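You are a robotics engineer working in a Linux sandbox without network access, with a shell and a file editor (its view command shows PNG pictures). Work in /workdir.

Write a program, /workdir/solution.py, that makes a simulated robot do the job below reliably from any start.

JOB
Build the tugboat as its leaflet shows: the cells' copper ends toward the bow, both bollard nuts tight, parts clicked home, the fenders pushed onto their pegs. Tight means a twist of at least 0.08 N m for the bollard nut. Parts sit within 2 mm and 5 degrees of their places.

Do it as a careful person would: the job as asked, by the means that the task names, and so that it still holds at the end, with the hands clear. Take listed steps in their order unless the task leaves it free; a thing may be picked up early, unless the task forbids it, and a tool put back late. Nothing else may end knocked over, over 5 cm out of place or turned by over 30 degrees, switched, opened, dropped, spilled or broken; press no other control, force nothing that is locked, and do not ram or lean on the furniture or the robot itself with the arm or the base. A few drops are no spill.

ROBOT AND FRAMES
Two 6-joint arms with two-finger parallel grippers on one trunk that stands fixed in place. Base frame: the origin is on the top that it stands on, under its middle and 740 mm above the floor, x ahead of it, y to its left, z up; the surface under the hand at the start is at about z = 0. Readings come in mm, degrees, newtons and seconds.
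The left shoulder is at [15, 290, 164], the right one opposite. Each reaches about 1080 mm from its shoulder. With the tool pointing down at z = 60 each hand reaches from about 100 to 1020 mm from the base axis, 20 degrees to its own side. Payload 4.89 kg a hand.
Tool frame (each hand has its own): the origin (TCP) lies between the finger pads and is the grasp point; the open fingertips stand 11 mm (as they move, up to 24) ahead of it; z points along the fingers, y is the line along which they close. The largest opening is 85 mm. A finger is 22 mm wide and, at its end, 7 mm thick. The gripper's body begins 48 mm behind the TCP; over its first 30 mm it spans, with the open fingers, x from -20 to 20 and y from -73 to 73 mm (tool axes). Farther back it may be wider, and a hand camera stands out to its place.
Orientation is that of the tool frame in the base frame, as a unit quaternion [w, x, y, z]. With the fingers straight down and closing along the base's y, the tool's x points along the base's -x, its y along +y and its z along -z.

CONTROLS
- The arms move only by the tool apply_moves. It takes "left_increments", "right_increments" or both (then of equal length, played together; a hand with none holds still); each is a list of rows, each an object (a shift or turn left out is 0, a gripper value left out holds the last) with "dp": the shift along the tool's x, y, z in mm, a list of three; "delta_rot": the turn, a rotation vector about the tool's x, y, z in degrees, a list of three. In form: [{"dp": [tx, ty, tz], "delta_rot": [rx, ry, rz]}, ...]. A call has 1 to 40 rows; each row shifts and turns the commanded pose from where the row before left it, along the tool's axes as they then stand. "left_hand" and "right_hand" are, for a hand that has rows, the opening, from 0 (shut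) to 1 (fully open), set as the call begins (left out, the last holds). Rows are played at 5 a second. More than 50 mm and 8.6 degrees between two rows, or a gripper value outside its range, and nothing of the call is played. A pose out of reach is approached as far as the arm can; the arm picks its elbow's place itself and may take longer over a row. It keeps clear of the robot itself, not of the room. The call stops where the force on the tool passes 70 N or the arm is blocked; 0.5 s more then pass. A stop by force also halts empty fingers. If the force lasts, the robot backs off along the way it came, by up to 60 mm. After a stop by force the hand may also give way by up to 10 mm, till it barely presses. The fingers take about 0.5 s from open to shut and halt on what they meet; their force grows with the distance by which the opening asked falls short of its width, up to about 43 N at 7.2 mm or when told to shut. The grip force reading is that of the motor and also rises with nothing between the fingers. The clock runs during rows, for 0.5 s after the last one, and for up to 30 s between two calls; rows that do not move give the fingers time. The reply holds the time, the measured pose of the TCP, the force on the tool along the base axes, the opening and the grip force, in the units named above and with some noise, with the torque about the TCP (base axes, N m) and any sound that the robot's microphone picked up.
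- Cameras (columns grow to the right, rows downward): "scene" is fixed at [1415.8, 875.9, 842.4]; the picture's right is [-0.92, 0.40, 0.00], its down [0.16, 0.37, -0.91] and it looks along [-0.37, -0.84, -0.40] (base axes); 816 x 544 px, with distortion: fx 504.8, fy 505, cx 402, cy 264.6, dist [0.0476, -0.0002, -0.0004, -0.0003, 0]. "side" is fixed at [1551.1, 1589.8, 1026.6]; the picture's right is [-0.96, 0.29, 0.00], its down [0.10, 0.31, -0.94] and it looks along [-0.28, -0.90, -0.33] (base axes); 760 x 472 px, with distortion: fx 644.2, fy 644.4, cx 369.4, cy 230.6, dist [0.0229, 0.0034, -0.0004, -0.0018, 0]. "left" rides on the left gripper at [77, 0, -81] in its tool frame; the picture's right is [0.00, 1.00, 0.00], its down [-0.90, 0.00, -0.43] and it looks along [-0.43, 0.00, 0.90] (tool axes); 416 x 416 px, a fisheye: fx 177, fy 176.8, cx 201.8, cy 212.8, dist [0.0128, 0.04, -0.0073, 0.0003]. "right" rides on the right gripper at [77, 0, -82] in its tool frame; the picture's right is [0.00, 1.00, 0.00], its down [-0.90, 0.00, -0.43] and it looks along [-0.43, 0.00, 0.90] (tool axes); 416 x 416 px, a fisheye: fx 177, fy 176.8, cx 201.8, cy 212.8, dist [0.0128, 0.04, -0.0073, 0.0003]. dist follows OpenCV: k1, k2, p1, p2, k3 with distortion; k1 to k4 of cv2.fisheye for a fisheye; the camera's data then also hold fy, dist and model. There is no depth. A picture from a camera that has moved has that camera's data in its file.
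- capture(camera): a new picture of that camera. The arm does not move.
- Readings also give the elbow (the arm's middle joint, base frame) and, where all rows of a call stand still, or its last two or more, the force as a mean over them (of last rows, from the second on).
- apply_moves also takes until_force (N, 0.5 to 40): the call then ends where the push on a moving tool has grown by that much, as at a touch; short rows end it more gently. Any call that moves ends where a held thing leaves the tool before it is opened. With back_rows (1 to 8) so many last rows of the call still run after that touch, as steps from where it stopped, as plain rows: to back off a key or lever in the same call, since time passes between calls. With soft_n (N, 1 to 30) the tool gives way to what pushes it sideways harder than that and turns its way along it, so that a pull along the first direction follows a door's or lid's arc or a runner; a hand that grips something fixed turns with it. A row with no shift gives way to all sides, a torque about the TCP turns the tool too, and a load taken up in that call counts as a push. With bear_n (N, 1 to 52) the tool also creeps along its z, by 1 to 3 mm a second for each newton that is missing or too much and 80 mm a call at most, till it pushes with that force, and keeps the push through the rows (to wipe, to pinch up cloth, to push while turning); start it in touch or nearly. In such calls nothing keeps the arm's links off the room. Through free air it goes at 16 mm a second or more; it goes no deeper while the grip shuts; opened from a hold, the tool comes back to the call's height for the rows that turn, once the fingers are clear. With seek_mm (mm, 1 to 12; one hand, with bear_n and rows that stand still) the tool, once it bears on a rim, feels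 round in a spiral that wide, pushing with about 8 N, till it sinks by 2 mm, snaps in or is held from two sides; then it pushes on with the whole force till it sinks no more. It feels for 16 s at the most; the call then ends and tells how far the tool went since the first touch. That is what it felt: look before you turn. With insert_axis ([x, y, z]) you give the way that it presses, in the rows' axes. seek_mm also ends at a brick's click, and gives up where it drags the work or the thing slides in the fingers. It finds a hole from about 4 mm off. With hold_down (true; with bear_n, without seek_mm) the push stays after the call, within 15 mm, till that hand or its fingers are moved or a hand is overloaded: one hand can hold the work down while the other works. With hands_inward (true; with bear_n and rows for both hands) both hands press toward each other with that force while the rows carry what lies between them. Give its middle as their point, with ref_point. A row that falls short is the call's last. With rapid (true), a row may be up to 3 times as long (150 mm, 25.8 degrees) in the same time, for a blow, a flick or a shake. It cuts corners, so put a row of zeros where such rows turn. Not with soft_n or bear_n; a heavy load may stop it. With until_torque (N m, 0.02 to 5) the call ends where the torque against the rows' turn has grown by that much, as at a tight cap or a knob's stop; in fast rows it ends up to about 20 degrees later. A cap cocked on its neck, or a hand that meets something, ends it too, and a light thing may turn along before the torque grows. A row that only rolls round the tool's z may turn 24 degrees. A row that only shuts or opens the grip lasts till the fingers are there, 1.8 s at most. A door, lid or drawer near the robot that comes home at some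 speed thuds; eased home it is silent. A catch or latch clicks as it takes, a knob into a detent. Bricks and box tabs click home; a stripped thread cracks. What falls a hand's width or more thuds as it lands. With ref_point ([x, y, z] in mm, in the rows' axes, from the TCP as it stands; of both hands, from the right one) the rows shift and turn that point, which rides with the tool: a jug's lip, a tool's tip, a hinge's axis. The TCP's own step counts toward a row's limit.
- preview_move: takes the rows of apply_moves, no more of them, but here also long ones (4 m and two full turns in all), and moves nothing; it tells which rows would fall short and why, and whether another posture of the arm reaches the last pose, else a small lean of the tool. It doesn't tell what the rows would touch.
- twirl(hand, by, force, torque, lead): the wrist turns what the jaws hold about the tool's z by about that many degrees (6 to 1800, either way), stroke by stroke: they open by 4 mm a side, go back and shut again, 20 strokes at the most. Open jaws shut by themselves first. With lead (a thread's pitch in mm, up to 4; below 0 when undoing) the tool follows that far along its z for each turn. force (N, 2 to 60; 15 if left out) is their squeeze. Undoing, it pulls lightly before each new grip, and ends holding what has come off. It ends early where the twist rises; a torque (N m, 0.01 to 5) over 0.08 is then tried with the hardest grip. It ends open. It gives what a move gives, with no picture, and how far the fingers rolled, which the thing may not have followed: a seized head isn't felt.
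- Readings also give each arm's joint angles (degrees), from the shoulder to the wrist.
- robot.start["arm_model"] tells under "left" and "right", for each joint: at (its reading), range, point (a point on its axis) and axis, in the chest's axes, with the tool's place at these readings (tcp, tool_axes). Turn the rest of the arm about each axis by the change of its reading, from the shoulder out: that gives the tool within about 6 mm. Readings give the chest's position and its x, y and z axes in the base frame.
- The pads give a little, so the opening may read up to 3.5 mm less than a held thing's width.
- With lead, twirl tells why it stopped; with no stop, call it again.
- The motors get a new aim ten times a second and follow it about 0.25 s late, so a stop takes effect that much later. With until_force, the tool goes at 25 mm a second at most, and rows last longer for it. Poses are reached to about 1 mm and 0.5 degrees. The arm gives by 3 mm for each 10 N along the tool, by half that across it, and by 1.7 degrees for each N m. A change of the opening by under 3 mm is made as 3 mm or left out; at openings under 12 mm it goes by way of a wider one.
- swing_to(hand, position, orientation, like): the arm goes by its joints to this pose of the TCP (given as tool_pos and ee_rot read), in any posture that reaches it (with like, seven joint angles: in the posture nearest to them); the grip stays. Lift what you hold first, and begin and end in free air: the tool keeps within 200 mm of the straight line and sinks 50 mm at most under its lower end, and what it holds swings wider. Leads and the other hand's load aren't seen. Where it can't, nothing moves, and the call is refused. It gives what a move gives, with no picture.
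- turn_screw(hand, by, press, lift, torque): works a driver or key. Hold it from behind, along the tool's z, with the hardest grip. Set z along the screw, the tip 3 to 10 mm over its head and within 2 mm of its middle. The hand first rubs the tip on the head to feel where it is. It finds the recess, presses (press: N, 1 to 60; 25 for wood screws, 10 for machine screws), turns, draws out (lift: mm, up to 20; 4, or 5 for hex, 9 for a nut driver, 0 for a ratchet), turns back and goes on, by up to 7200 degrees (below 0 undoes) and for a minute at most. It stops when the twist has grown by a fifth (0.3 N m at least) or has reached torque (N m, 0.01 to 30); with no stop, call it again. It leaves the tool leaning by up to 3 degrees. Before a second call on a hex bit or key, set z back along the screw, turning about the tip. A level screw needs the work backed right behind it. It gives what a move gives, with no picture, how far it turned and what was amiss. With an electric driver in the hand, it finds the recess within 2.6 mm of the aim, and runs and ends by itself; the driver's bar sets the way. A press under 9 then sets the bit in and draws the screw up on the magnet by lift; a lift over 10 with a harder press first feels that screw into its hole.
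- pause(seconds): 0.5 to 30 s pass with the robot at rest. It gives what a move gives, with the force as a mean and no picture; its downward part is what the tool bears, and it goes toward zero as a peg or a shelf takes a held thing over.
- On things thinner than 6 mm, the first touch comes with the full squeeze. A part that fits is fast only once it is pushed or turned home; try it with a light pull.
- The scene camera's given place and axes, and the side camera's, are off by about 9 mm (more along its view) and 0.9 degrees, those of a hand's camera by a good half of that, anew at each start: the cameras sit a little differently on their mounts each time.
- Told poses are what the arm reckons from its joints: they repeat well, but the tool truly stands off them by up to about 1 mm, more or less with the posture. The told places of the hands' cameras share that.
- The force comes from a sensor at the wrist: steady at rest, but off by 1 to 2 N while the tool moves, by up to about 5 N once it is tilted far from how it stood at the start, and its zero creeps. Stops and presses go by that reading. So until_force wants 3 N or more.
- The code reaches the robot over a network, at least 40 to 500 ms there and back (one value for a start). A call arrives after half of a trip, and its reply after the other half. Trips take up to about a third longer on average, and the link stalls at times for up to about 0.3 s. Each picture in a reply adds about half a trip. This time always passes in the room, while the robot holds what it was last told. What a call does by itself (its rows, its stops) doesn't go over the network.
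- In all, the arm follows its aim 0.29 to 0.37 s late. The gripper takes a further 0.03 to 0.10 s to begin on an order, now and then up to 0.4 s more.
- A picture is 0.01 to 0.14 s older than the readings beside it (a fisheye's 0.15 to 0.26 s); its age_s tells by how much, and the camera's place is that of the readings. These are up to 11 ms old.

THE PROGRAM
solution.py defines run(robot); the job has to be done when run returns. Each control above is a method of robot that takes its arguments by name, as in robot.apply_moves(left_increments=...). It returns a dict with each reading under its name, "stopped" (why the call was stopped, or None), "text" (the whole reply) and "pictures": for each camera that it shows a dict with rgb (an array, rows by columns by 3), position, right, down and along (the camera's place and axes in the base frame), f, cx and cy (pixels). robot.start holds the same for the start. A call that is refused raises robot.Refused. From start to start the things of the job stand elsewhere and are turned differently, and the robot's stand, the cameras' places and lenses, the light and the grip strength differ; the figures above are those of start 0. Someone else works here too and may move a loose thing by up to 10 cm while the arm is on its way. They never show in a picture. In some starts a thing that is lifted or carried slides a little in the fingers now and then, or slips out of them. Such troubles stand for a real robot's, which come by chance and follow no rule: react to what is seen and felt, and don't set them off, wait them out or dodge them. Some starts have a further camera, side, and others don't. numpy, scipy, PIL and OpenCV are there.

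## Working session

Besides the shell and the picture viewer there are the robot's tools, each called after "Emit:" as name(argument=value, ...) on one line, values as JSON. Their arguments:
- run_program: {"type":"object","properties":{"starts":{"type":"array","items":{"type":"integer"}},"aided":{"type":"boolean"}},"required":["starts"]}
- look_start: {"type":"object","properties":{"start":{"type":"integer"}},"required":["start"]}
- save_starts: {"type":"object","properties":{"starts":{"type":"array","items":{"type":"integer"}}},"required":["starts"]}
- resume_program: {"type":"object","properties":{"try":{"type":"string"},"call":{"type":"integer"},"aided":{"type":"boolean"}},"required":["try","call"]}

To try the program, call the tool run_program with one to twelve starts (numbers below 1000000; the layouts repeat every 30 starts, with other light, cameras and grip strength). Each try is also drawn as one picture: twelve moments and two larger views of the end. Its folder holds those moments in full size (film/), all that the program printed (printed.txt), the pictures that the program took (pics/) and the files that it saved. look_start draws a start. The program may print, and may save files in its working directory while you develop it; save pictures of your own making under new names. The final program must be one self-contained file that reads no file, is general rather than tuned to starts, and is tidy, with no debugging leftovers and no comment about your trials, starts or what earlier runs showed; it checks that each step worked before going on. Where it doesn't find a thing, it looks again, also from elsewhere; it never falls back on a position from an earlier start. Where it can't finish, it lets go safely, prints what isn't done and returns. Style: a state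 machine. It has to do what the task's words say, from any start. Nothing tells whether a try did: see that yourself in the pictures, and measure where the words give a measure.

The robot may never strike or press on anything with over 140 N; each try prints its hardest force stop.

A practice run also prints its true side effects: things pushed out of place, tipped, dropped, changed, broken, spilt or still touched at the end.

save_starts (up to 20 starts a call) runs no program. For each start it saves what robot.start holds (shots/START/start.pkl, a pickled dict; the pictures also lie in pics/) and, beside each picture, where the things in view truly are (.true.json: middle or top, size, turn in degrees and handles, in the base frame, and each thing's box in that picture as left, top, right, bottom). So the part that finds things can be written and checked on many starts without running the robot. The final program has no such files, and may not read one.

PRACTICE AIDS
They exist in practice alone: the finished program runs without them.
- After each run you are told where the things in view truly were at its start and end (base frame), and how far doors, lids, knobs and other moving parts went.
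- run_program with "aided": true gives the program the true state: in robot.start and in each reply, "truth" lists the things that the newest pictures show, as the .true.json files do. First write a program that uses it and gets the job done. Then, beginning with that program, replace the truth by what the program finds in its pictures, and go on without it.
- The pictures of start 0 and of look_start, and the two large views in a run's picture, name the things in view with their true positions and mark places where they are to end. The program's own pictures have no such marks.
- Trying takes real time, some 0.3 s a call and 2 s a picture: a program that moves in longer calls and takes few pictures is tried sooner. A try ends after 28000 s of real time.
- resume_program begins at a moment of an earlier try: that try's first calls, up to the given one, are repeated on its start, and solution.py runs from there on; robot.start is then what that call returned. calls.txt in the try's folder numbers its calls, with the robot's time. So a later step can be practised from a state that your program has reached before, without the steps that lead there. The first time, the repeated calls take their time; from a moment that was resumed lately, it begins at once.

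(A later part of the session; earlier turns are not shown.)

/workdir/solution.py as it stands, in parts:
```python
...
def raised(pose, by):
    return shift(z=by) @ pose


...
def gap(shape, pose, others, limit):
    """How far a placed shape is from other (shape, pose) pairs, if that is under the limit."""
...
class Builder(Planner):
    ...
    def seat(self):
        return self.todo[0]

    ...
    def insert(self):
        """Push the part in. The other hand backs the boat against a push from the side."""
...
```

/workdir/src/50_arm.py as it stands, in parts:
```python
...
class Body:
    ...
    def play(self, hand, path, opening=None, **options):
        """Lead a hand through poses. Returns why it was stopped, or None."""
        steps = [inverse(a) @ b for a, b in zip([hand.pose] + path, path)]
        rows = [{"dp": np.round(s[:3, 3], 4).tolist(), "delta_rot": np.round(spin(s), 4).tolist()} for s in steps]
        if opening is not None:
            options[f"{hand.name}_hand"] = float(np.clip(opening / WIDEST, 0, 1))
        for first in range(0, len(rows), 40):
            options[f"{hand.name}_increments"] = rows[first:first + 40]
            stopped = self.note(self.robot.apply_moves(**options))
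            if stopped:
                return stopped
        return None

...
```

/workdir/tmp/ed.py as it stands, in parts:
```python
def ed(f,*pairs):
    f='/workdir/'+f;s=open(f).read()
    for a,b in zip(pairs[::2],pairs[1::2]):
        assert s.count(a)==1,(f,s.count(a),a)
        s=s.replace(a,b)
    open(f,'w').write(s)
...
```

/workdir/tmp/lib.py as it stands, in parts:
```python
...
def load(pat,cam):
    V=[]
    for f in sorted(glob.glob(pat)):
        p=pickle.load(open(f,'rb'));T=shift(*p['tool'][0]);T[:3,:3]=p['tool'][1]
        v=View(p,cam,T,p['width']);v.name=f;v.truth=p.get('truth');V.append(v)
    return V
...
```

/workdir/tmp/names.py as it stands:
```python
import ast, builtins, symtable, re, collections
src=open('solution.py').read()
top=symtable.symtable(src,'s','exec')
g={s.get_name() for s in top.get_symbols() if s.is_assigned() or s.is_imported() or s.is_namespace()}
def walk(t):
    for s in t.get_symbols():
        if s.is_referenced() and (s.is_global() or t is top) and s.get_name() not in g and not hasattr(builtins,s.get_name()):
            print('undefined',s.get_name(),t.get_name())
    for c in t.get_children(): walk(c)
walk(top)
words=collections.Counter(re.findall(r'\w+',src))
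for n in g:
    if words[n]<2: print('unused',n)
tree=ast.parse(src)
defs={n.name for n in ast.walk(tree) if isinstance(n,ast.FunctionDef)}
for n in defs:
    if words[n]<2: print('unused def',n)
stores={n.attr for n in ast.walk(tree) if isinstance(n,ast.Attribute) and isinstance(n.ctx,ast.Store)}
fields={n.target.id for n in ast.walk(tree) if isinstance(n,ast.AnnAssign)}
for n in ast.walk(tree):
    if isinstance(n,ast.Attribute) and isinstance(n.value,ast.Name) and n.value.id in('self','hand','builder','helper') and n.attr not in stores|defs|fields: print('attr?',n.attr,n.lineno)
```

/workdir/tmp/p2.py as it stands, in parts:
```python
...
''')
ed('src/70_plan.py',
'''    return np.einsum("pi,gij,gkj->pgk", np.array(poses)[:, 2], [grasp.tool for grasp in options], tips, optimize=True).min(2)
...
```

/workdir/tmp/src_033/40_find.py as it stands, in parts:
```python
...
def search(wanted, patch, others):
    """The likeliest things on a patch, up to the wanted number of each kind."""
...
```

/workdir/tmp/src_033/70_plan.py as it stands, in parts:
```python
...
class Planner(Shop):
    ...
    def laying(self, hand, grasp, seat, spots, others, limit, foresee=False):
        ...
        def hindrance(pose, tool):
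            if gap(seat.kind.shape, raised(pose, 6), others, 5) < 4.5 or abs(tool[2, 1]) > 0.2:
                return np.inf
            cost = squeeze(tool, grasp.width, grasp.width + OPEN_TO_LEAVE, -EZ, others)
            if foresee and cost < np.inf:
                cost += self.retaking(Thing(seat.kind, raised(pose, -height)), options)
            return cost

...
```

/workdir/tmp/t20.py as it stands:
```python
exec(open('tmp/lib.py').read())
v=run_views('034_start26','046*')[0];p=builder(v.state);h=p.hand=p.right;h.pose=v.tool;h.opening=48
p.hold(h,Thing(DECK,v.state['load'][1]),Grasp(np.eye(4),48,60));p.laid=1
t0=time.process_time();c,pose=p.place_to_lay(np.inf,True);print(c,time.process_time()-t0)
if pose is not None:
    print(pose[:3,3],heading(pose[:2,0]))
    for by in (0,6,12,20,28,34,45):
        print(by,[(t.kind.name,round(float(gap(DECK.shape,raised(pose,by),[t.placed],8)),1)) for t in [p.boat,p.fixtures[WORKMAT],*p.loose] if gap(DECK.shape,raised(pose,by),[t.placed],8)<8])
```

```bash
cd /workdir && export OMP_NUM_THREADS=1 OPENBLAS_NUM_THREADS=1 && python - <<'E'
import sys; sys.path.insert(0,'tmp')
from ed import ed
ed('src/70_plan.py',
'''            if gap(seat.kind.shape, raised(pose, 6), others, 5) < 4.5 or abs(tool[2, 1]) > 0.2:
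''','''            if abs(tool[2, 1]) > 0.2 or any(gap(seat.kind.shape, raised(pose, by), others, 5) < 4.5 for by in (6, 30)):
''')
E
timeout 300 python tmp/t20.py; cat tmp/chain.py | head -30; ./mk.sh; awk 'length>120' solution.py; python tmp/names.py; diff tmp/solution_033.py solution.py
```

```text
inf 0.37735079400000004
# offline chain of plans from a saved state: chain.py RUN [first seat] [last seat]
exec(open('tmp/lib.py').read())
def chain(p,tag,last=19,verbose=True):
    for h in p.hands: h.pose=stance((480,h.side*500,300),0)
    out=[]
    while p.todo and SEATS.index(p.todo[0])<last:
        s=p.seat;c=[t for t in p.loose if t.kind is s.kind];steps=[];t0=time.time();p.shunned=[]
        if c:
            part=min(c,key=lambda part:p.strain(p.handy(part.middle),stance(part.middle,0)))
            for k in range(7):
                try: h,g,pose=p.choose_grasp(part,s)
                except Trouble:
                    by=p.slide_needed()
                    if by and 'slide' not in steps[-1:]: L=p.fixtures[LEAFLET];L.pose=shift(y=by)@L.pose;steps.append('slide');continue
                    steps.append('NOWAY');break
                T=pose@g.tool;p.loose.remove(part);p.hand=h;p.hold(h,Thing(s.kind,inverse(g.tool)),g);h.pose=raised(T,25);h.opening=g.width
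                nxt=p.route();steps.append(f'{h.name[0]}{slant(T):.0f}')
                if nxt==p.align:
                    A=p.seated_tool(s.entry+8);steps.append(f'S{slant(A):.0f}')
                    if p.free_way(h,h.pose,raised(A,45),g.width) is None: steps.append('via')
                    break
                c,pose=p.place_to_lay(np.inf,True)
                if pose is None: steps.append('NOLAY');break
                p.shunned.append((h,pose@g.tool));steps.append(f'L{slant(pose@g.tool):.0f}')
                if p.free_way(h,h.pose,raised(pose@g.tool,20),g.width) is None: steps.append('via')
                part=Thing(s.kind,raised(pose,MAT_TOP-carry(pose,s.kind.shape.corners)[:,2].min()));p.loose.append(part);h.load=None;h.pose=stance((480,h.side*500,300),0)
            else: steps.append('LOOP')
            if part in p.loose: p.loose.remove(part)
            for h in p.hands: h.load=None;h.pose=stance((480,h.side*500,300),0)
        else: steps.append('none')
unused run
unused def run
attr? FIELD 566
attr? WAYS 596
attr? WAYS 596
7a8
> import contextlib
1243c1244
<         self.clicked = False
---
>         self.clicked, self.last_seen = False, None
1256c1257,1259
<                 raise Slipped(f"the {hand.load.kind.name} slipped out of the fingers")
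---
>                 load, hand.load = hand.load, None
>                 self.last_seen = carry(hand.pose, load.middle)
>                 raise Slipped(f"the {load.kind.name} slipped out of the fingers")
1641c1644
<             if gap(seat.kind.shape, raised(pose, 6), others, 5) < 4.5 or abs(tool[2, 1]) > 0.2:
---
>             if abs(tool[2, 1]) > 0.2 or any(gap(seat.kind.shape, raised(pose, by), others, 5) < 4.5 for by in (6, 30)):
1738,1739c1741
<         self.hand = self.part = self.fitted = self.pushed = self.doubted = self.attempt = None
<         self.last_seen = None
---
>         self.hand = self.part = self.origin = self.fitted = self.pushed = self.doubted = self.attempt = None
2039a2042,2043
>         if not (aboard or self.origin):
>             self.origin = part
2101c2105
<         """Set the part on the mat, turned toward the way that it has to stand."""
---
>         """Set the part on the mat, turned toward the way that it has to stand, or else back where it first lay."""
2102a2107,2108
>         if pose is None and self.origin:
>             _, pose = self.easiest(hand, hand.grasp, guises(self.origin.kind, self.origin.pose), np.inf, lambda *_: 0)
2281c2287
<         self.shunned, self.pushed, self.resume = [], None, self.choose
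---
>         self.shunned, self.origin, self.pushed, self.resume = [], None, None, self.choose
2313,2314c2319
<             self.last_seen = carry(self.hand.pose, self.hand.load.middle)
<             self.hand.load, self.resume = None, self.check if self.resume == self.check else self.hunt
---
>             self.resume = self.check if self.resume == self.check else self.hunt
2320,2321c2325,2326
<         while hand and hand.load:
<             try:
---
>         with contextlib.suppress(Trouble):
>             while hand and hand.load:
2323,2327c2328,2332
<             except Trouble:
<                 self.feel(hand, raised(hand.pose, -hand.pose[2, 3]))
<                 hand.load = None
<                 self.still(hand, 2, hand.opening + OPEN_TO_LEAVE)
<                 self.lift(hand, 60)
---
>         if hand and hand.load:
>             self.feel(hand, raised(hand.pose, -hand.pose[2, 3]))
>             hand.load = None
>             self.still(hand, 2, hand.opening + OPEN_TO_LEAVE)
>             self.lift(hand, 60)
```

```bash
cd /workdir && cp solution.py tmp/solution_035.py && md5sum solution.py
```

```text
efe2c7c95cc98842faa4b39ac037adc8  solution.py
```

Emit:
run_program(starts=[181,186,190,194,202,229])

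```text
start 181: the program ran to its end; ended at 2189 s after 936 calls; force stops 0; side effects: none; picture: runs/035_start181/film.png
truly, at the start (base frame, mm): ballast slug middle [597.0, -255.0, 20.0], turned -109.0 degrees; ballast slug middle [646.0, -346.0, 20.0], turned -98.0 degrees; tugboat deck middle [610.0, -110.0, 26.0], turned 90.0 degrees; tire fender middle [459.0, -366.0, 27.0], turned 90.0 degrees; tire fender middle [459.0, -306.0, 27.0], turned 90.0 degrees; tire fender middle [411.0, -366.0, 27.0], turned 90.0 degrees; tire fender middle [411.0, -306.0, 27.0], turned 90.0 degrees; boat motor middle [456.0, -427.0, 17.0], turned -179.0 degrees; green cell middle [657.0, -289.0, 16.0], turned 36.0 degrees; green cell middle [705.0, -420.0, 7.0], turned -79.0 degrees; bollard nut middle [510.0, 120.0, 18.0], turned -150.0 degrees; bollard nut middle [558.0, 207.0, 18.0], turned 150.0 degrees; tugboat cabin middle [353.0, 169.0, 27.0], turned 156.0 degrees; tow winch middle [706.0, -204.0, 13.0], turned -2.0 degrees; wheelhouse middle [508.0, 62.0, 26.0], turned 90.0 degrees; smokestack middle [585.0, 53.0, 31.0], turned 90.0 degrees
truly, at the end (base frame, mm): ballast slug middle [473.0, -48.0, 26.0], turned -112.0 degrees; ballast slug middle [473.0, -80.0, 26.0], turned -120.0 degrees; tugboat deck middle [474.0, -114.0, 58.0], turned 91.0 degrees; tire fender middle [420.0, -159.0, 36.0], turned -90.0 degrees; tire fender middle [419.0, -99.0, 36.0], turned 90.0 degrees; tire fender middle [527.0, -159.0, 36.0], turned 90.0 degrees; tire fender middle [527.0, -98.0, 36.0], turned -90.0 degrees; boat motor middle [474.0, -189.0, 29.0], turned 90.0 degrees; green cell middle [458.0, -132.0, 28.0], turned 90.0 degrees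; green cell middle [488.0, -132.0, 28.0], turned 91.0 degrees; bollard nut middle [474.0, -216.0, 63.0], turned 19.0 degrees; bollard nut middle [472.0, -20.0, 63.0], turned -150.0 degrees; tugboat cabin middle [474.0, -103.0, 75.0], turned 91.0 degrees; tow winch middle [474.0, -172.0, 68.0], turned 90.0 degrees; wheelhouse middle [474.0, -83.0, 102.0], turned 90.0 degrees; smokestack middle [474.0, -128.0, 107.0], turned 99.0 degrees
Setback (examine): there is no room to look.
Setback (align): the motor slipped out of the fingers.

start 186: the program ran to its end; ended at 562 s after 250 calls; force stops 0; side effects: none; picture: runs/035_start186/film.png
truly, at the start (base frame, mm): ballast slug middle [515.0, -255.0, 20.0], turned -6.0 degrees; ballast slug middle [597.0, -264.0, 20.0], turned -133.0 degrees; tugboat deck middle [610.0, -110.0, 26.0], turned 90.0 degrees; tire fender middle [459.0, -366.0, 27.0], turned 90.0 degrees; tire fender middle [459.0, -306.0, 27.0], turned 90.0 degrees; tire fender middle [411.0, -366.0, 27.0], turned 90.0 degrees; tire fender middle [411.0, -306.0, 27.0], turned 90.0 degrees; boat motor middle [693.0, -282.0, 10.0], turned -167.0 degrees; green cell middle [599.0, -319.0, 16.0], turned -138.0 degrees; green cell middle [592.0, -439.0, 7.0], turned -1.0 degrees; bollard nut middle [495.0, 257.0, 9.0], turned 61.0 degrees; bollard nut middle [574.0, 202.0, 18.0], turned 8.0 degrees; tugboat cabin middle [350.0, 171.0, 27.0], turned 15.0 degrees; tow winch middle [684.0, 64.0, 14.0], turned -47.0 degrees; wheelhouse middle [452.0, 206.0, 26.0], turned -96.0 degrees; smokestack middle [505.0, 49.0, 22.0], turned -9.0 degrees
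truly, at the end (base frame, mm): ballast slug middle [459.0, -71.0, 30.0], turned 37.0 degrees; ballast slug middle [460.0, -43.0, 26.0], turned -135.0 degrees; tugboat deck middle [610.0, -110.0, 26.0], turned 90.0 degrees; tire fender middle [459.0, -366.0, 27.0], turned 90.0 degrees; tire fender middle [459.0, -306.0, 27.0], turned 90.0 degrees; tire fender middle [411.0, -366.0, 27.0], turned 90.0 degrees; tire fender middle [411.0, -306.0, 27.0], turned 90.0 degrees; boat motor middle [693.0, -282.0, 10.0], turned -168.0 degrees; green cell middle [599.0, -319.0, 16.0], turned -138.0 degrees; green cell middle [592.0, -439.0, 7.0], turned -1.0 degrees; bollard nut middle [495.0, 257.0, 9.0], turned 61.0 degrees; bollard nut middle [574.0, 202.0, 18.0], turned 8.0 degrees; tugboat cabin middle [286.0, 224.0, 20.0], turned -4.0 degrees; tow winch middle [685.0, 64.0, 14.0], turned -47.0 degrees; wheelhouse middle [452.0, 206.0, 26.0], turned -96.0 degrees; smokestack middle [505.0, 49.0, 22.0], turned -9.0 degrees
Setback (align): the slug slipped out of the fingers.
Setback (examine): the right hand fell short.
Setback (examine): the right hand fell short.
Setback (examine): the right hand fell short.
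Setback (examine): the right hand fell short.
Setback (examine): the right hand fell short.
Setback (examine): the right hand fell short.
Setback (examine): the right hand fell short.
Setback (examine): the right hand fell short.
Setback (examine): the right hand fell short.
Setback (examine): the right hand fell short.
Not fitted: aft slug, port cell, starboard cell, motor, deck, bow nut, stern nut, winch, cabin, smokestack, wheelhouse, stack ring, roof, mast, forward starboard fender, aft starboard fender, forward port fender, aft port fender

start 190: the program ran to its end; ended at 2128 s after 992 calls; force stops 0; side effects: none; picture: runs/035_start190/film.png
truly, at the start (base frame, mm): ballast slug middle [571.0, -318.0, 20.0], turned -31.0 degrees; ballast slug middle [666.0, -186.0, 20.0], turned -90.0 degrees; tugboat deck middle [610.0, -10.0, 26.0], turned 90.0 degrees; tire fender middle [459.0, -266.0, 27.0], turned 90.0 degrees; tire fender middle [459.0, -206.0, 27.0], turned 90.0 degrees; tire fender middle [411.0, -266.0, 27.0], turned 90.0 degrees; tire fender middle [411.0, -206.0, 27.0], turned 90.0 degrees; boat motor middle [433.0, -324.0, 17.0], turned 4.0 degrees; green cell middle [486.0, -334.0, 15.0], turned 98.0 degrees; green cell middle [643.0, -263.0, 16.0], turned 89.0 degrees; bollard nut middle [665.0, 293.0, 18.0], turned 151.0 degrees; bollard nut middle [567.0, 213.0, 18.0], turned -62.0 degrees; tugboat cabin middle [420.0, 205.0, 29.0], turned 90.0 degrees; tow winch middle [497.0, 230.0, 19.0], turned 178.0 degrees; wheelhouse middle [508.0, 162.0, 26.0], turned 90.0 degrees; smokestack middle [565.0, 157.0, 22.0], turned -176.0 degrees
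truly, at the end (base frame, mm): ballast slug middle [471.0, 42.0, 26.0], turned -96.0 degrees; ballast slug middle [472.0, 74.0, 26.0], turned -110.0 degrees; tugboat deck middle [470.0, 8.0, 58.0], turned 88.0 degrees; tire fender middle [523.0, 21.0, 36.0], turned -92.0 degrees; tire fender middle [521.0, -39.0, 36.0], turned 88.0 degrees; tire fender middle [416.0, 25.0, 36.0], turned 88.0 degrees; tire fender middle [414.0, -35.0, 36.0], turned 88.0 degrees; boat motor middle [466.0, -66.0, 29.0], turned 87.0 degrees; green cell middle [483.0, -10.0, 28.0], turned 88.0 degrees; green cell middle [454.0, -9.0, 28.0], turned 88.0 degrees; bollard nut middle [473.0, 102.0, 63.0], turned -115.0 degrees; bollard nut middle [465.0, -94.0, 64.0], turned -158.0 degrees; tugboat cabin middle [470.0, 20.0, 75.0], turned 88.0 degrees; tow winch middle [467.0, -50.0, 68.0], turned 88.0 degrees; wheelhouse middle [471.0, 39.0, 102.0], turned 88.0 degrees; smokestack middle [469.0, -5.0, 107.0], turned -177.0 degrees
Setback (examine): there is no room to look.
Setback (align): the cell slipped out of the fingers.

start 194: the program ran to its end; ended at 2061 s after 915 calls; force stops 0; side effects: none; picture: runs/035_start194/film.png
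truly, at the start (base frame, mm): ballast slug middle [623.0, -225.0, 20.0], turned -55.0 degrees; ballast slug middle [435.0, -352.0, 10.0], turned 180.0 degrees; tugboat deck middle [610.0, -10.0, 26.0], turned 90.0 degrees; tire fender middle [459.0, -266.0, 27.0], turned 90.0 degrees; tire fender middle [459.0, -206.0, 27.0], turned 90.0 degrees; tire fender middle [411.0, -266.0, 27.0], turned 90.0 degrees; tire fender middle [411.0, -206.0, 27.0], turned 90.0 degrees; boat motor middle [574.0, -316.0, 17.0], turned -101.0 degrees; green cell middle [624.0, -172.0, 16.0], turned -26.0 degrees; green cell middle [509.0, -175.0, 16.0], turned 36.0 degrees; bollard nut middle [640.0, 264.0, 18.0], turned -131.0 degrees; bollard nut middle [568.0, 307.0, 18.0], turned 154.0 degrees; tugboat cabin middle [416.0, 247.0, 29.0], turned -11.0 degrees; tow winch middle [693.0, 300.0, 14.0], turned 21.0 degrees; wheelhouse middle [489.0, 167.0, 26.0], turned -27.0 degrees; smokestack middle [585.0, 153.0, 31.0], turned 90.0 degrees
truly, at the end (base frame, mm): ballast slug middle [471.0, 55.0, 26.0], turned 61.0 degrees; ballast slug middle [470.0, 23.0, 26.0], turned 98.0 degrees; tugboat deck middle [470.0, -11.0, 58.0], turned 89.0 degrees; tire fender middle [416.0, -55.0, 36.0], turned -91.0 degrees; tire fender middle [523.0, -56.0, 36.0], turned 89.0 degrees; tire fender middle [524.0, 4.0, 36.0], turned -91.0 degrees; tire fender middle [416.0, 5.0, 36.0], turned 89.0 degrees; boat motor middle [469.0, -85.0, 29.0], turned 89.0 degrees; green cell middle [485.0, -29.0, 28.0], turned 89.0 degrees; green cell middle [455.0, -29.0, 28.0], turned 89.0 degrees; bollard nut middle [471.0, 83.0, 64.0], turned 139.0 degrees; bollard nut middle [469.0, -113.0, 63.0],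 turned 157.0 degrees; tugboat cabin middle [470.0, 1.0, 75.0], turned 89.0 degrees; tow winch middle [469.0, -69.0, 68.0], turned 89.0 degrees; wheelhouse middle [471.0, 20.0, 102.0], turned 89.0 degrees; smokestack middle [470.0, -24.0, 107.0], turned 163.0 degrees

start 202: the program ran to its end; ended at 2246 s after 972 calls; force stops 0; side effects: none; picture: runs/035_start202/film.png
truly, at the start (base frame, mm): ballast slug middle [656.0, -421.0, 20.0], turned 75.0 degrees; ballast slug middle [664.0, -316.0, 20.0], turned 1.0 degrees; tugboat deck middle [610.0, -110.0, 26.0], turned 90.0 degrees; tire fender middle [459.0, -366.0, 27.0], turned 90.0 degrees; tire fender middle [459.0, -306.0, 27.0], turned 90.0 degrees; tire fender middle [411.0, -366.0, 27.0], turned 90.0 degrees; tire fender middle [411.0, -306.0, 27.0], turned 90.0 degrees; boat motor middle [555.0, -281.0, 17.0], turned 90.0 degrees; green cell middle [539.0, -396.0, 16.0], turned 168.0 degrees; green cell middle [655.0, -279.0, 16.0], turned -163.0 degrees; bollard nut middle [672.0, 36.0, 18.0], turned 67.0 degrees; bollard nut middle [655.0, 160.0, 18.0], turned 90.0 degrees; tugboat cabin middle [402.0, 159.0, 29.0], turned 2.0 degrees; tow winch middle [513.0, 221.0, 14.0], turned 130.0 degrees; wheelhouse middle [508.0, 62.0, 26.0], turned 90.0 degrees; smokestack middle [638.0, 201.0, 22.0], turned 159.0 degrees
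truly, at the end (base frame, mm): ballast slug middle [475.0, -44.0, 26.0], turned -142.0 degrees; ballast slug middle [473.0, -76.0, 26.0], turned -73.0 degrees; tugboat deck middle [472.0, -110.0, 58.0], turned 87.0 degrees; tire fender middle [419.0, -92.0, 36.0], turned 87.0 degrees; tire fender middle [416.0, -152.0, 36.0], turned -93.0 degrees; tire fender middle [523.0, -158.0, 36.0], turned -93.0 degrees; tire fender middle [526.0, -98.0, 36.0], turned -93.0 degrees; boat motor middle [467.0, -184.0, 29.0], turned 87.0 degrees; green cell middle [455.0, -127.0, 28.0], turned 87.0 degrees; green cell middle [485.0, -129.0, 28.0], turned 87.0 degrees; bollard nut middle [466.0, -212.0, 63.0], turned -69.0 degrees; bollard nut middle [477.0, -16.0, 64.0], turned -113.0 degrees; tugboat cabin middle [472.0, -98.0, 75.0], turned 87.0 degrees; tow winch middle [468.0, -168.0, 68.0], turned -92.0 degrees; wheelhouse middle [473.0, -79.0, 102.0], turned 87.0 degrees; smokestack middle [471.0, -123.0, 107.0], turned -119.0 degrees

start 229: the program ran to its end; ended at 2486 s after 1032 calls; force stops 0; side effects: none; picture: runs/035_start229/film.png
truly, at the start (base frame, mm): ballast slug middle [628.0, -377.0, 20.0], turned 117.0 degrees; ballast slug middle [575.0, -449.0, 10.0], turned 174.0 degrees; tugboat deck middle [610.0, -110.0, 26.0], turned 90.0 degrees; tire fender middle [459.0, -366.0, 27.0], turned 90.0 degrees; tire fender middle [459.0, -306.0, 27.0], turned 90.0 degrees; tire fender middle [411.0, -366.0, 27.0], turned 90.0 degrees; tire fender middle [411.0, -306.0, 27.0], turned 90.0 degrees; boat motor middle [627.0, -255.0, 17.0], turned -174.0 degrees; green cell middle [554.0, -291.0, 16.0], turned -12.0 degrees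; green cell middle [658.0, -328.0, 16.0], turned -164.0 degrees; bollard nut middle [556.0, 239.0, 9.0], turned -169.0 degrees; bollard nut middle [631.0, 70.0, 18.0], turned 111.0 degrees; tugboat cabin middle [385.0, 163.0, 29.0], turned 104.0 degrees; tow winch middle [690.0, 51.0, 14.0], turned 0.0 degrees; wheelhouse middle [513.0, 119.0, 26.0], turned 104.0 degrees; smokestack middle [585.0, 53.0, 31.0], turned 90.0 degrees
truly, at the end (base frame, mm): ballast slug middle [475.0, -40.0, 26.0], turned -95.0 degrees; ballast slug middle [472.0, -72.0, 26.0], turned -68.0 degrees; tugboat deck middle [470.0, -105.0, 58.0], turned 85.0 degrees; tire fender middle [412.0, -146.0, 36.0], turned 85.0 degrees; tire fender middle [417.0, -86.0, 36.0], turned 85.0 degrees; tire fender middle [524.0, -96.0, 36.0], turned -95.0 degrees; tire fender middle [519.0, -156.0, 36.0], turned -96.0 degrees; boat motor middle [463.0, -180.0, 29.0], turned 87.0 degrees; green cell middle [453.0, -123.0, 28.0], turned 85.0 degrees; green cell middle [482.0, -125.0, 28.0], turned 85.0 degrees; bollard nut middle [477.0, -12.0, 63.0], turned -37.0 degrees; bollard nut middle [460.0, -208.0, 64.0], turned 115.0 degrees; tugboat cabin middle [471.0, -93.0, 75.0], turned 85.0 degrees; tow winch middle [464.0, -163.0, 68.0], turned -95.0 degrees; wheelhouse middle [472.0, -75.0, 102.0], turned 85.0 degrees; smokestack middle [468.0, -118.0, 107.0], turned -71.0 degrees
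```

```bash
cd /workdir && python - <<'E'
import glob, cv2, numpy as np, json,re
fs=sorted(glob.glob('runs/035_start186/pics/*.png'),key=lambda f:int(re.search(r'(\d+)_\w+\.png',f).group(1)))[-20:]
ims=[]
for f in fs:
    im=cv2.imread(f); im=cv2.resize(im,(330,330))
    j=json.load(open(f[:-4]+'.json'))
    cv2.putText(im,f.split('/')[-1],(5,15),0,0.5,(0,255,255),1)
    print(f.split('/')[-1], np.round(j['position']), np.round(j['along'],2))
    ims.append(im)
cv2.imwrite('tmp/a.png',np.vstack([np.hstack(ims[i:i+5]) for i in (0,5,10,15)]))
E
tail -75 runs/035_start186/calls.txt | tr '\n' ';' | sed 's/apply_moves/m/g'
```

```text
231_left.png [645. 129. 232.] [ 0.14 -0.4  -0.9 ]
233_left.png [520. 129. 231.] [ 0.15 -0.4  -0.9 ]
235_left.png [396. 128. 231.] [ 0.14 -0.4  -0.9 ]
237_left.png [395. 339. 232.] [ 0.15 -0.4  -0.9 ]
239_left.png [521. 339. 231.] [ 0.15 -0.4  -0.9 ]
241_left.png [645. 339. 232.] [ 0.15 -0.4  -0.9 ]
245_right.png [ 396. -211.  233.] [ 0.15 -0.4  -0.9 ]
247_right.png [ 522. -210.  232.] [ 0.15 -0.4  -0.9 ]
249_right.png [ 645. -211.  233.] [ 0.15 -0.4  -0.9 ]
251_right.png [ 646. -310.  229.] [ 0.15 -0.55 -0.82]
253_right.png [ 521. -350.  232.] [ 0.15 -0.4  -0.9 ]
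255_right.png [ 396. -349.  232.] [ 0.15 -0.4  -0.9 ]
257_right.png [ 396. -445.  202.] [ 0.14 -0.8  -0.58]
259_right.png [ 521. -444.  200.] [ 0.15 -0.8  -0.58]
263_left.png [339. 165. 158.] [ 0.3 -0.3 -0.9]
265_left.png [340. 141. 158.] [ 0.3  0.3 -0.9]
267_left.png [286.  88. 217.] [ 0.43  0.01 -0.9 ]
269_left.png [417.  89. 216.] [ 0.43  0.   -0.9 ]
271_left.png [416. 218. 216.] [ 0.43  0.   -0.9 ]
273_left.png [286. 218. 216.] [ 0.43  0.   -0.9 ]
176 380.4 s capture;177 382.4 s m;178 382.8 s capture;179 385.1 s m;180 385.5 s capture;181 387.5 s m;182 387.9 s capture;183 390.0 s m;184 390.4 s capture;185 392.7 s m;186 393.1 s capture;187 395.1 s m;188 395.5 s capture;189 397.6 s m;190 398.0 s capture;191 433.0 s m;192 433.4 s capture;193 435.5 s m;194 436.0 s capture;195 438.1 s m;196 438.4 s capture;197 440.7 s m;198 441.2 s capture;199 443.3 s m;200 443.7 s capture;201 445.7 s m;202 446.1 s capture;203 448.5 s m;204 448.9 s capture;205 451.1 s m;206 451.5 s capture;207 453.6 s m;208 453.9 s capture;209 457.2 s m;210 460.4 s m;211 460.8 s capture;212 462.8 s m;213 463.3 s capture;214 465.4 s m;215 465.8 s capture;216 467.8 s m;217 468.2 s capture;218 470.3 s m;219 470.7 s capture;220 472.8 s m;221 473.2 s capture;222 475.5 s m;223 475.8 s capture;224 477.9 s m;225 478.3 s capture;226 511.7 s m;227 515.4 s m;228 515.9 s capture;229 519.8 s m;230 520.1 s capture;231 523.9 s m;232 524.3 s capture;233 526.4 s m;234 526.7 s capture;235 528.7 s m;236 529.1 s capture;237 531.2 s m;238 531.5 s capture;239 540.1 s m;240 544.8 s m;241 546.1 s m;242 547.4 s m;243 548.8 s m;244 550.1 s m;245 551.5 s m;246 552.8 s m;247 554.0 s m;248 555.3 s m;249 556.6 s m;250 561.4 s m;
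```

View /workdir/tmp/a.png

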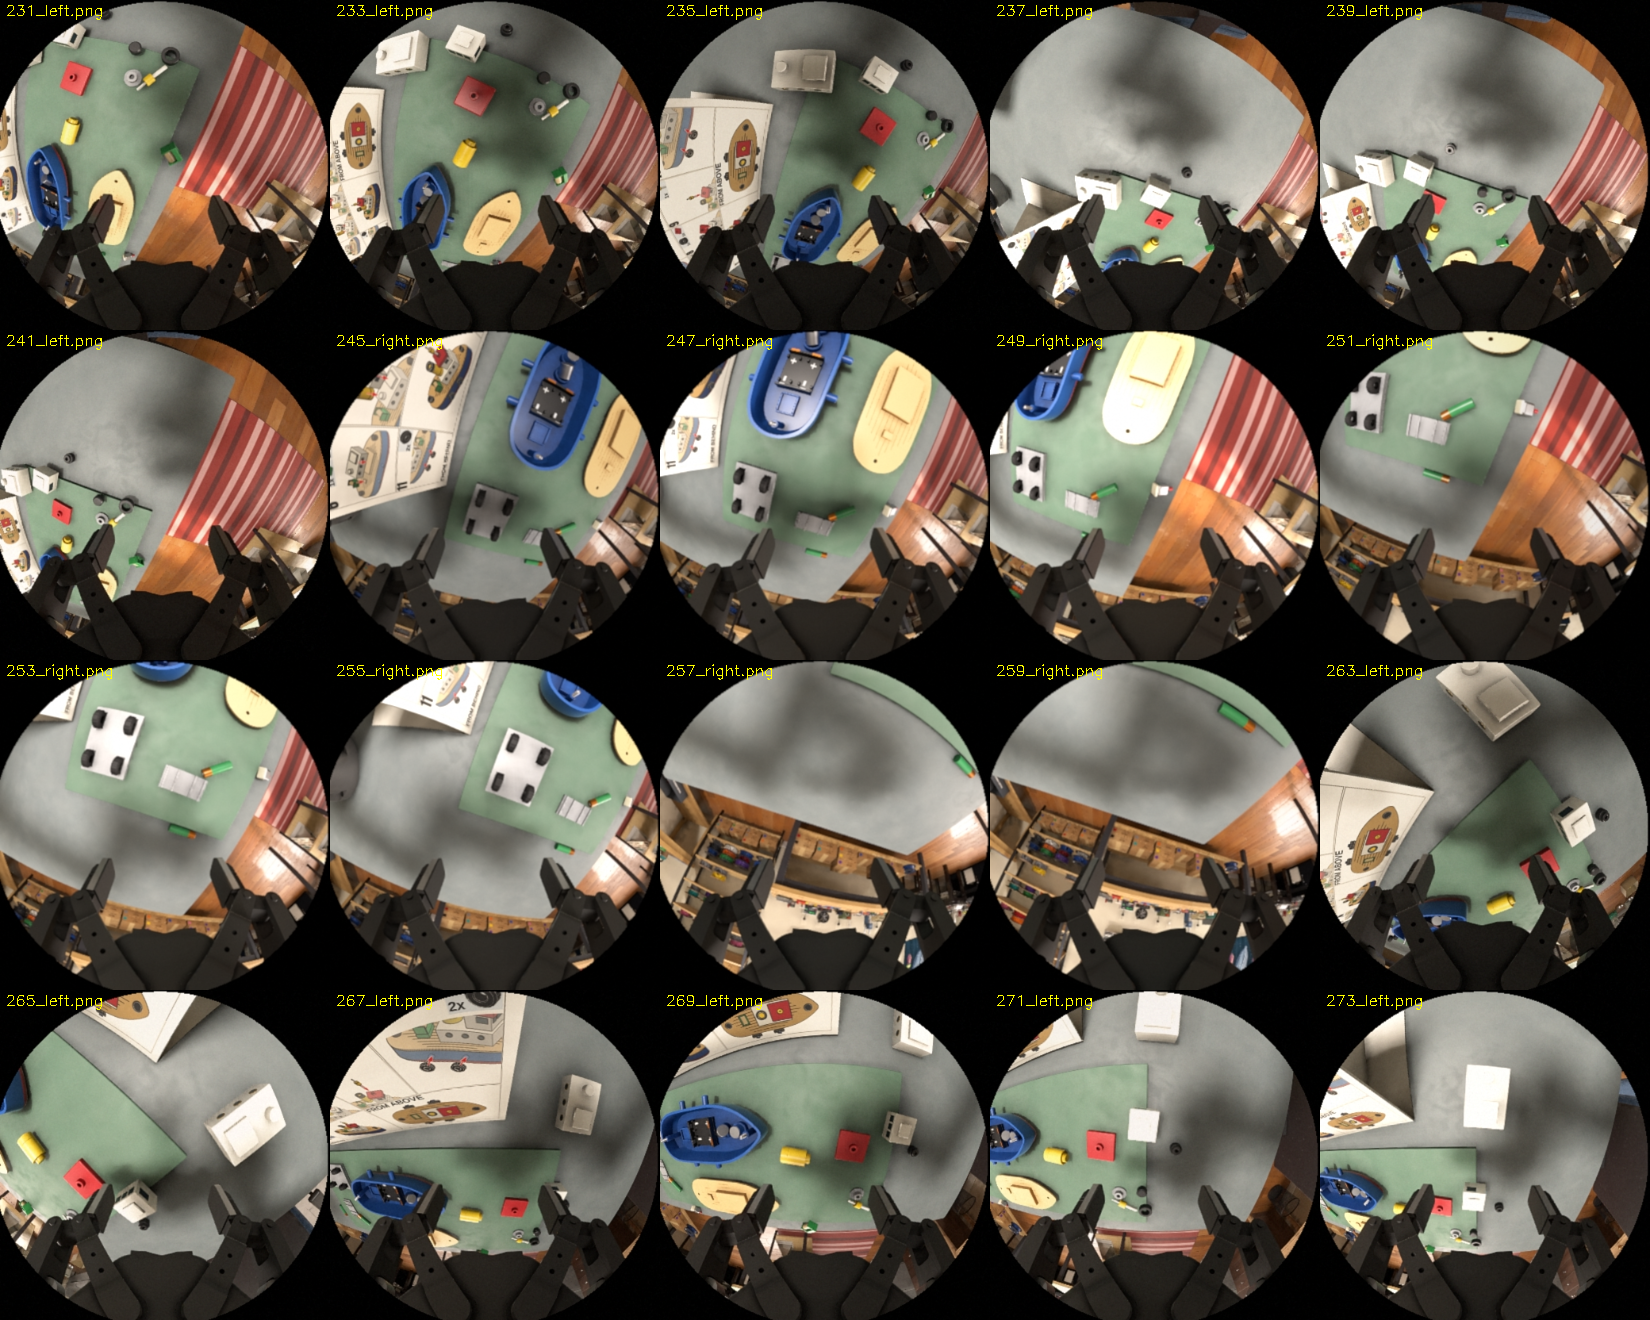

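View /workdir/runs/035_start186/film.png

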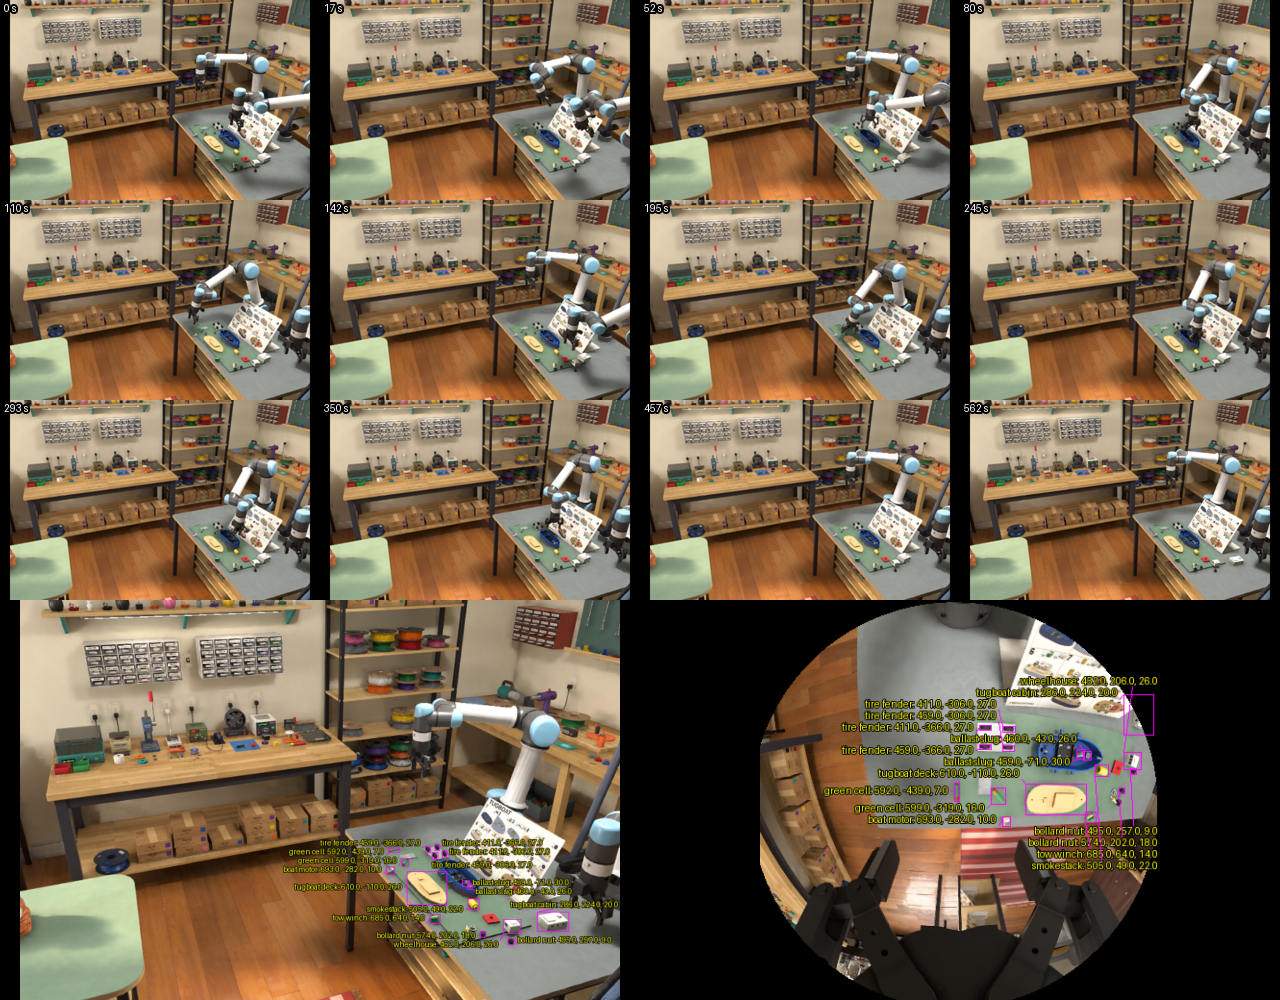

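```bash
cd /workdir && python - <<'E'
import glob, cv2, numpy as np, json,re
fs=sorted(glob.glob('runs/035_start186/pics/*.png'),key=lambda f:int(re.search(r'(\d+)_\w+\.png',f).group(1)))
for i,f in enumerate(fs):
    j=json.load(open(f[:-4]+'.json'))
    print(i,f.split('/')[-1][:-4], np.round(j['position']).astype(int).tolist(), end=' | ')
print(); print(j)
E
```

```text
0 000_scene [1675, 1464, 1293] | 1 000_left [482, 54, 345] | 2 000_right [517, -446, 444] | 3 000_side [1528, 876, 649] | 4 007_left [463, 180, 341] | 5 010_left [414, 238, 410] | 6 012_right [463, -180, 342] | 7 015_right [414, -241, 410] | 8 019_left [446, -154, 205] | 9 022_left [335, -139, 182] | 10 024_left [495, -69, 223] | 11 027_left [457, -32, 200] | 12 029_left [414, -89, 214] | 13 032_left [477, -132, 220] | 14 034_left [522, -96, 220] | 15 038_right [450, -64, 205] | 16 041_right [335, -140, 183] | 17 043_right [496, -70, 224] | 18 046_right [460, -186, 202] | 19 048_right [492, -144, 214] | 20 051_right [433, -125, 220] | 21 053_right [523, -122, 219] | 22 056_right [396, -210, 212] | 23 058_right [520, -210, 212] | 24 060_right [610, -210, 209] | 25 063_right [620, -325, 209] | 26 065_right [522, -350, 212] | 27 067_right [396, -349, 212] | 28 070_right [396, -480, 213] | 29 072_right [521, -443, 208] | 30 074_right [572, -406, 184] | 31 078_left [395, -10, 212] | 32 080_left [521, -10, 211] | 33 083_left [646, -10, 212] | 34 085_left [646, 129, 211] | 35 087_left [521, 130, 212] | 36 090_left [395, 130, 211] | 37 092_left [396, 259, 212] | 38 094_left [521, 259, 212] | 39 097_left [646, 259, 212] | 40 101_right [564, -376, 103] | 41 103_right [548, -265, 153] | 42 106_right [578, -153, 108] | 43 110_right [610, -339, 147] | 44 121_right [470, -120, 193] | 45 123_right [469, -120, 148] |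 46 139_right [430, -122, 158] | 47 142_right [429, 35, 158] | 48 151_right [431, -122, 158] | 49 154_right [432, 35, 158] | 50 158_right [496, -145, 108] | 51 160_right [467, -255, 184] | 52 162_right [481, -367, 103] | 53 166_right [475, -320, 147] | 54 176_right [395, -140, 217] | 55 178_right [525, -140, 217] | 56 180_right [525, -10, 217] | 57 182_right [396, -9, 218] | 58 185_right [395, -210, 202] | 59 187_right [521, -210, 202] | 60 189_right [646, -210, 204] | 61 191_right [646, -350, 202] | 62 193_right [522, -351, 202] | 63 195_right [396, -350, 202] | 64 197_right [396, -520, 203] | 65 199_right [522, -520, 202] | 66 202_right [597, -471, 190] | 67 205_left [396, -11, 202] | 68 207_left [521, -10, 202] | 69 209_left [645, -10, 202] | 70 211_left [645, 129, 201] | 71 213_left [521, 129, 200] | 72 216_left [396, 129, 202] | 73 218_left [396, 299, 201] | 74 220_left [521, 299, 202] | 75 222_left [646, 300, 202] | 76 225_left [395, -11, 231] | 77 227_left [521, -11, 231] | 78 229_left [646, -10, 231] | 79 231_left [645, 129, 232] | 80 233_left [520, 129, 231] | 81 235_left [396, 128, 231] | 82 237_left [395, 339, 232] | 83 239_left [521, 339, 231] | 84 241_left [645, 339, 232] | 85 245_right [396, -211, 233] | 86 247_right [522, -210, 232] | 87 249_right [645, -211, 233] | 88 251_right [646, -310, 229] | 89 253_right [521, -350, 232] | 90 255_right [396, -349, 232] | 91 257_right [396, -445, 202] | 92 259_right [521, -444, 200] | 93 263_left [339, 165, 158] | 94 265_left [340, 141, 158] | 95 267_left [286, 88, 217] | 96 269_left [417, 89, 216] | 97 271_left [416, 218, 216] | 98 273_left [286, 218, 216] | 
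{'position': [285.9, 218.0, 216.3], 'right': [0.0039, 1.0, 0.0065], 'down': [0.9027, -0.0063, 0.4303], 'along': [0.4303, 0.0042, -0.9027], 'f': 177.0, 'cx': 201.8, 'cy': 212.8, 'fy': 176.8, 'dist': [0.0128, 0.04, -0.0073, 0.0003], 'model': 'fisheye', 'age_s': 0.216}
```

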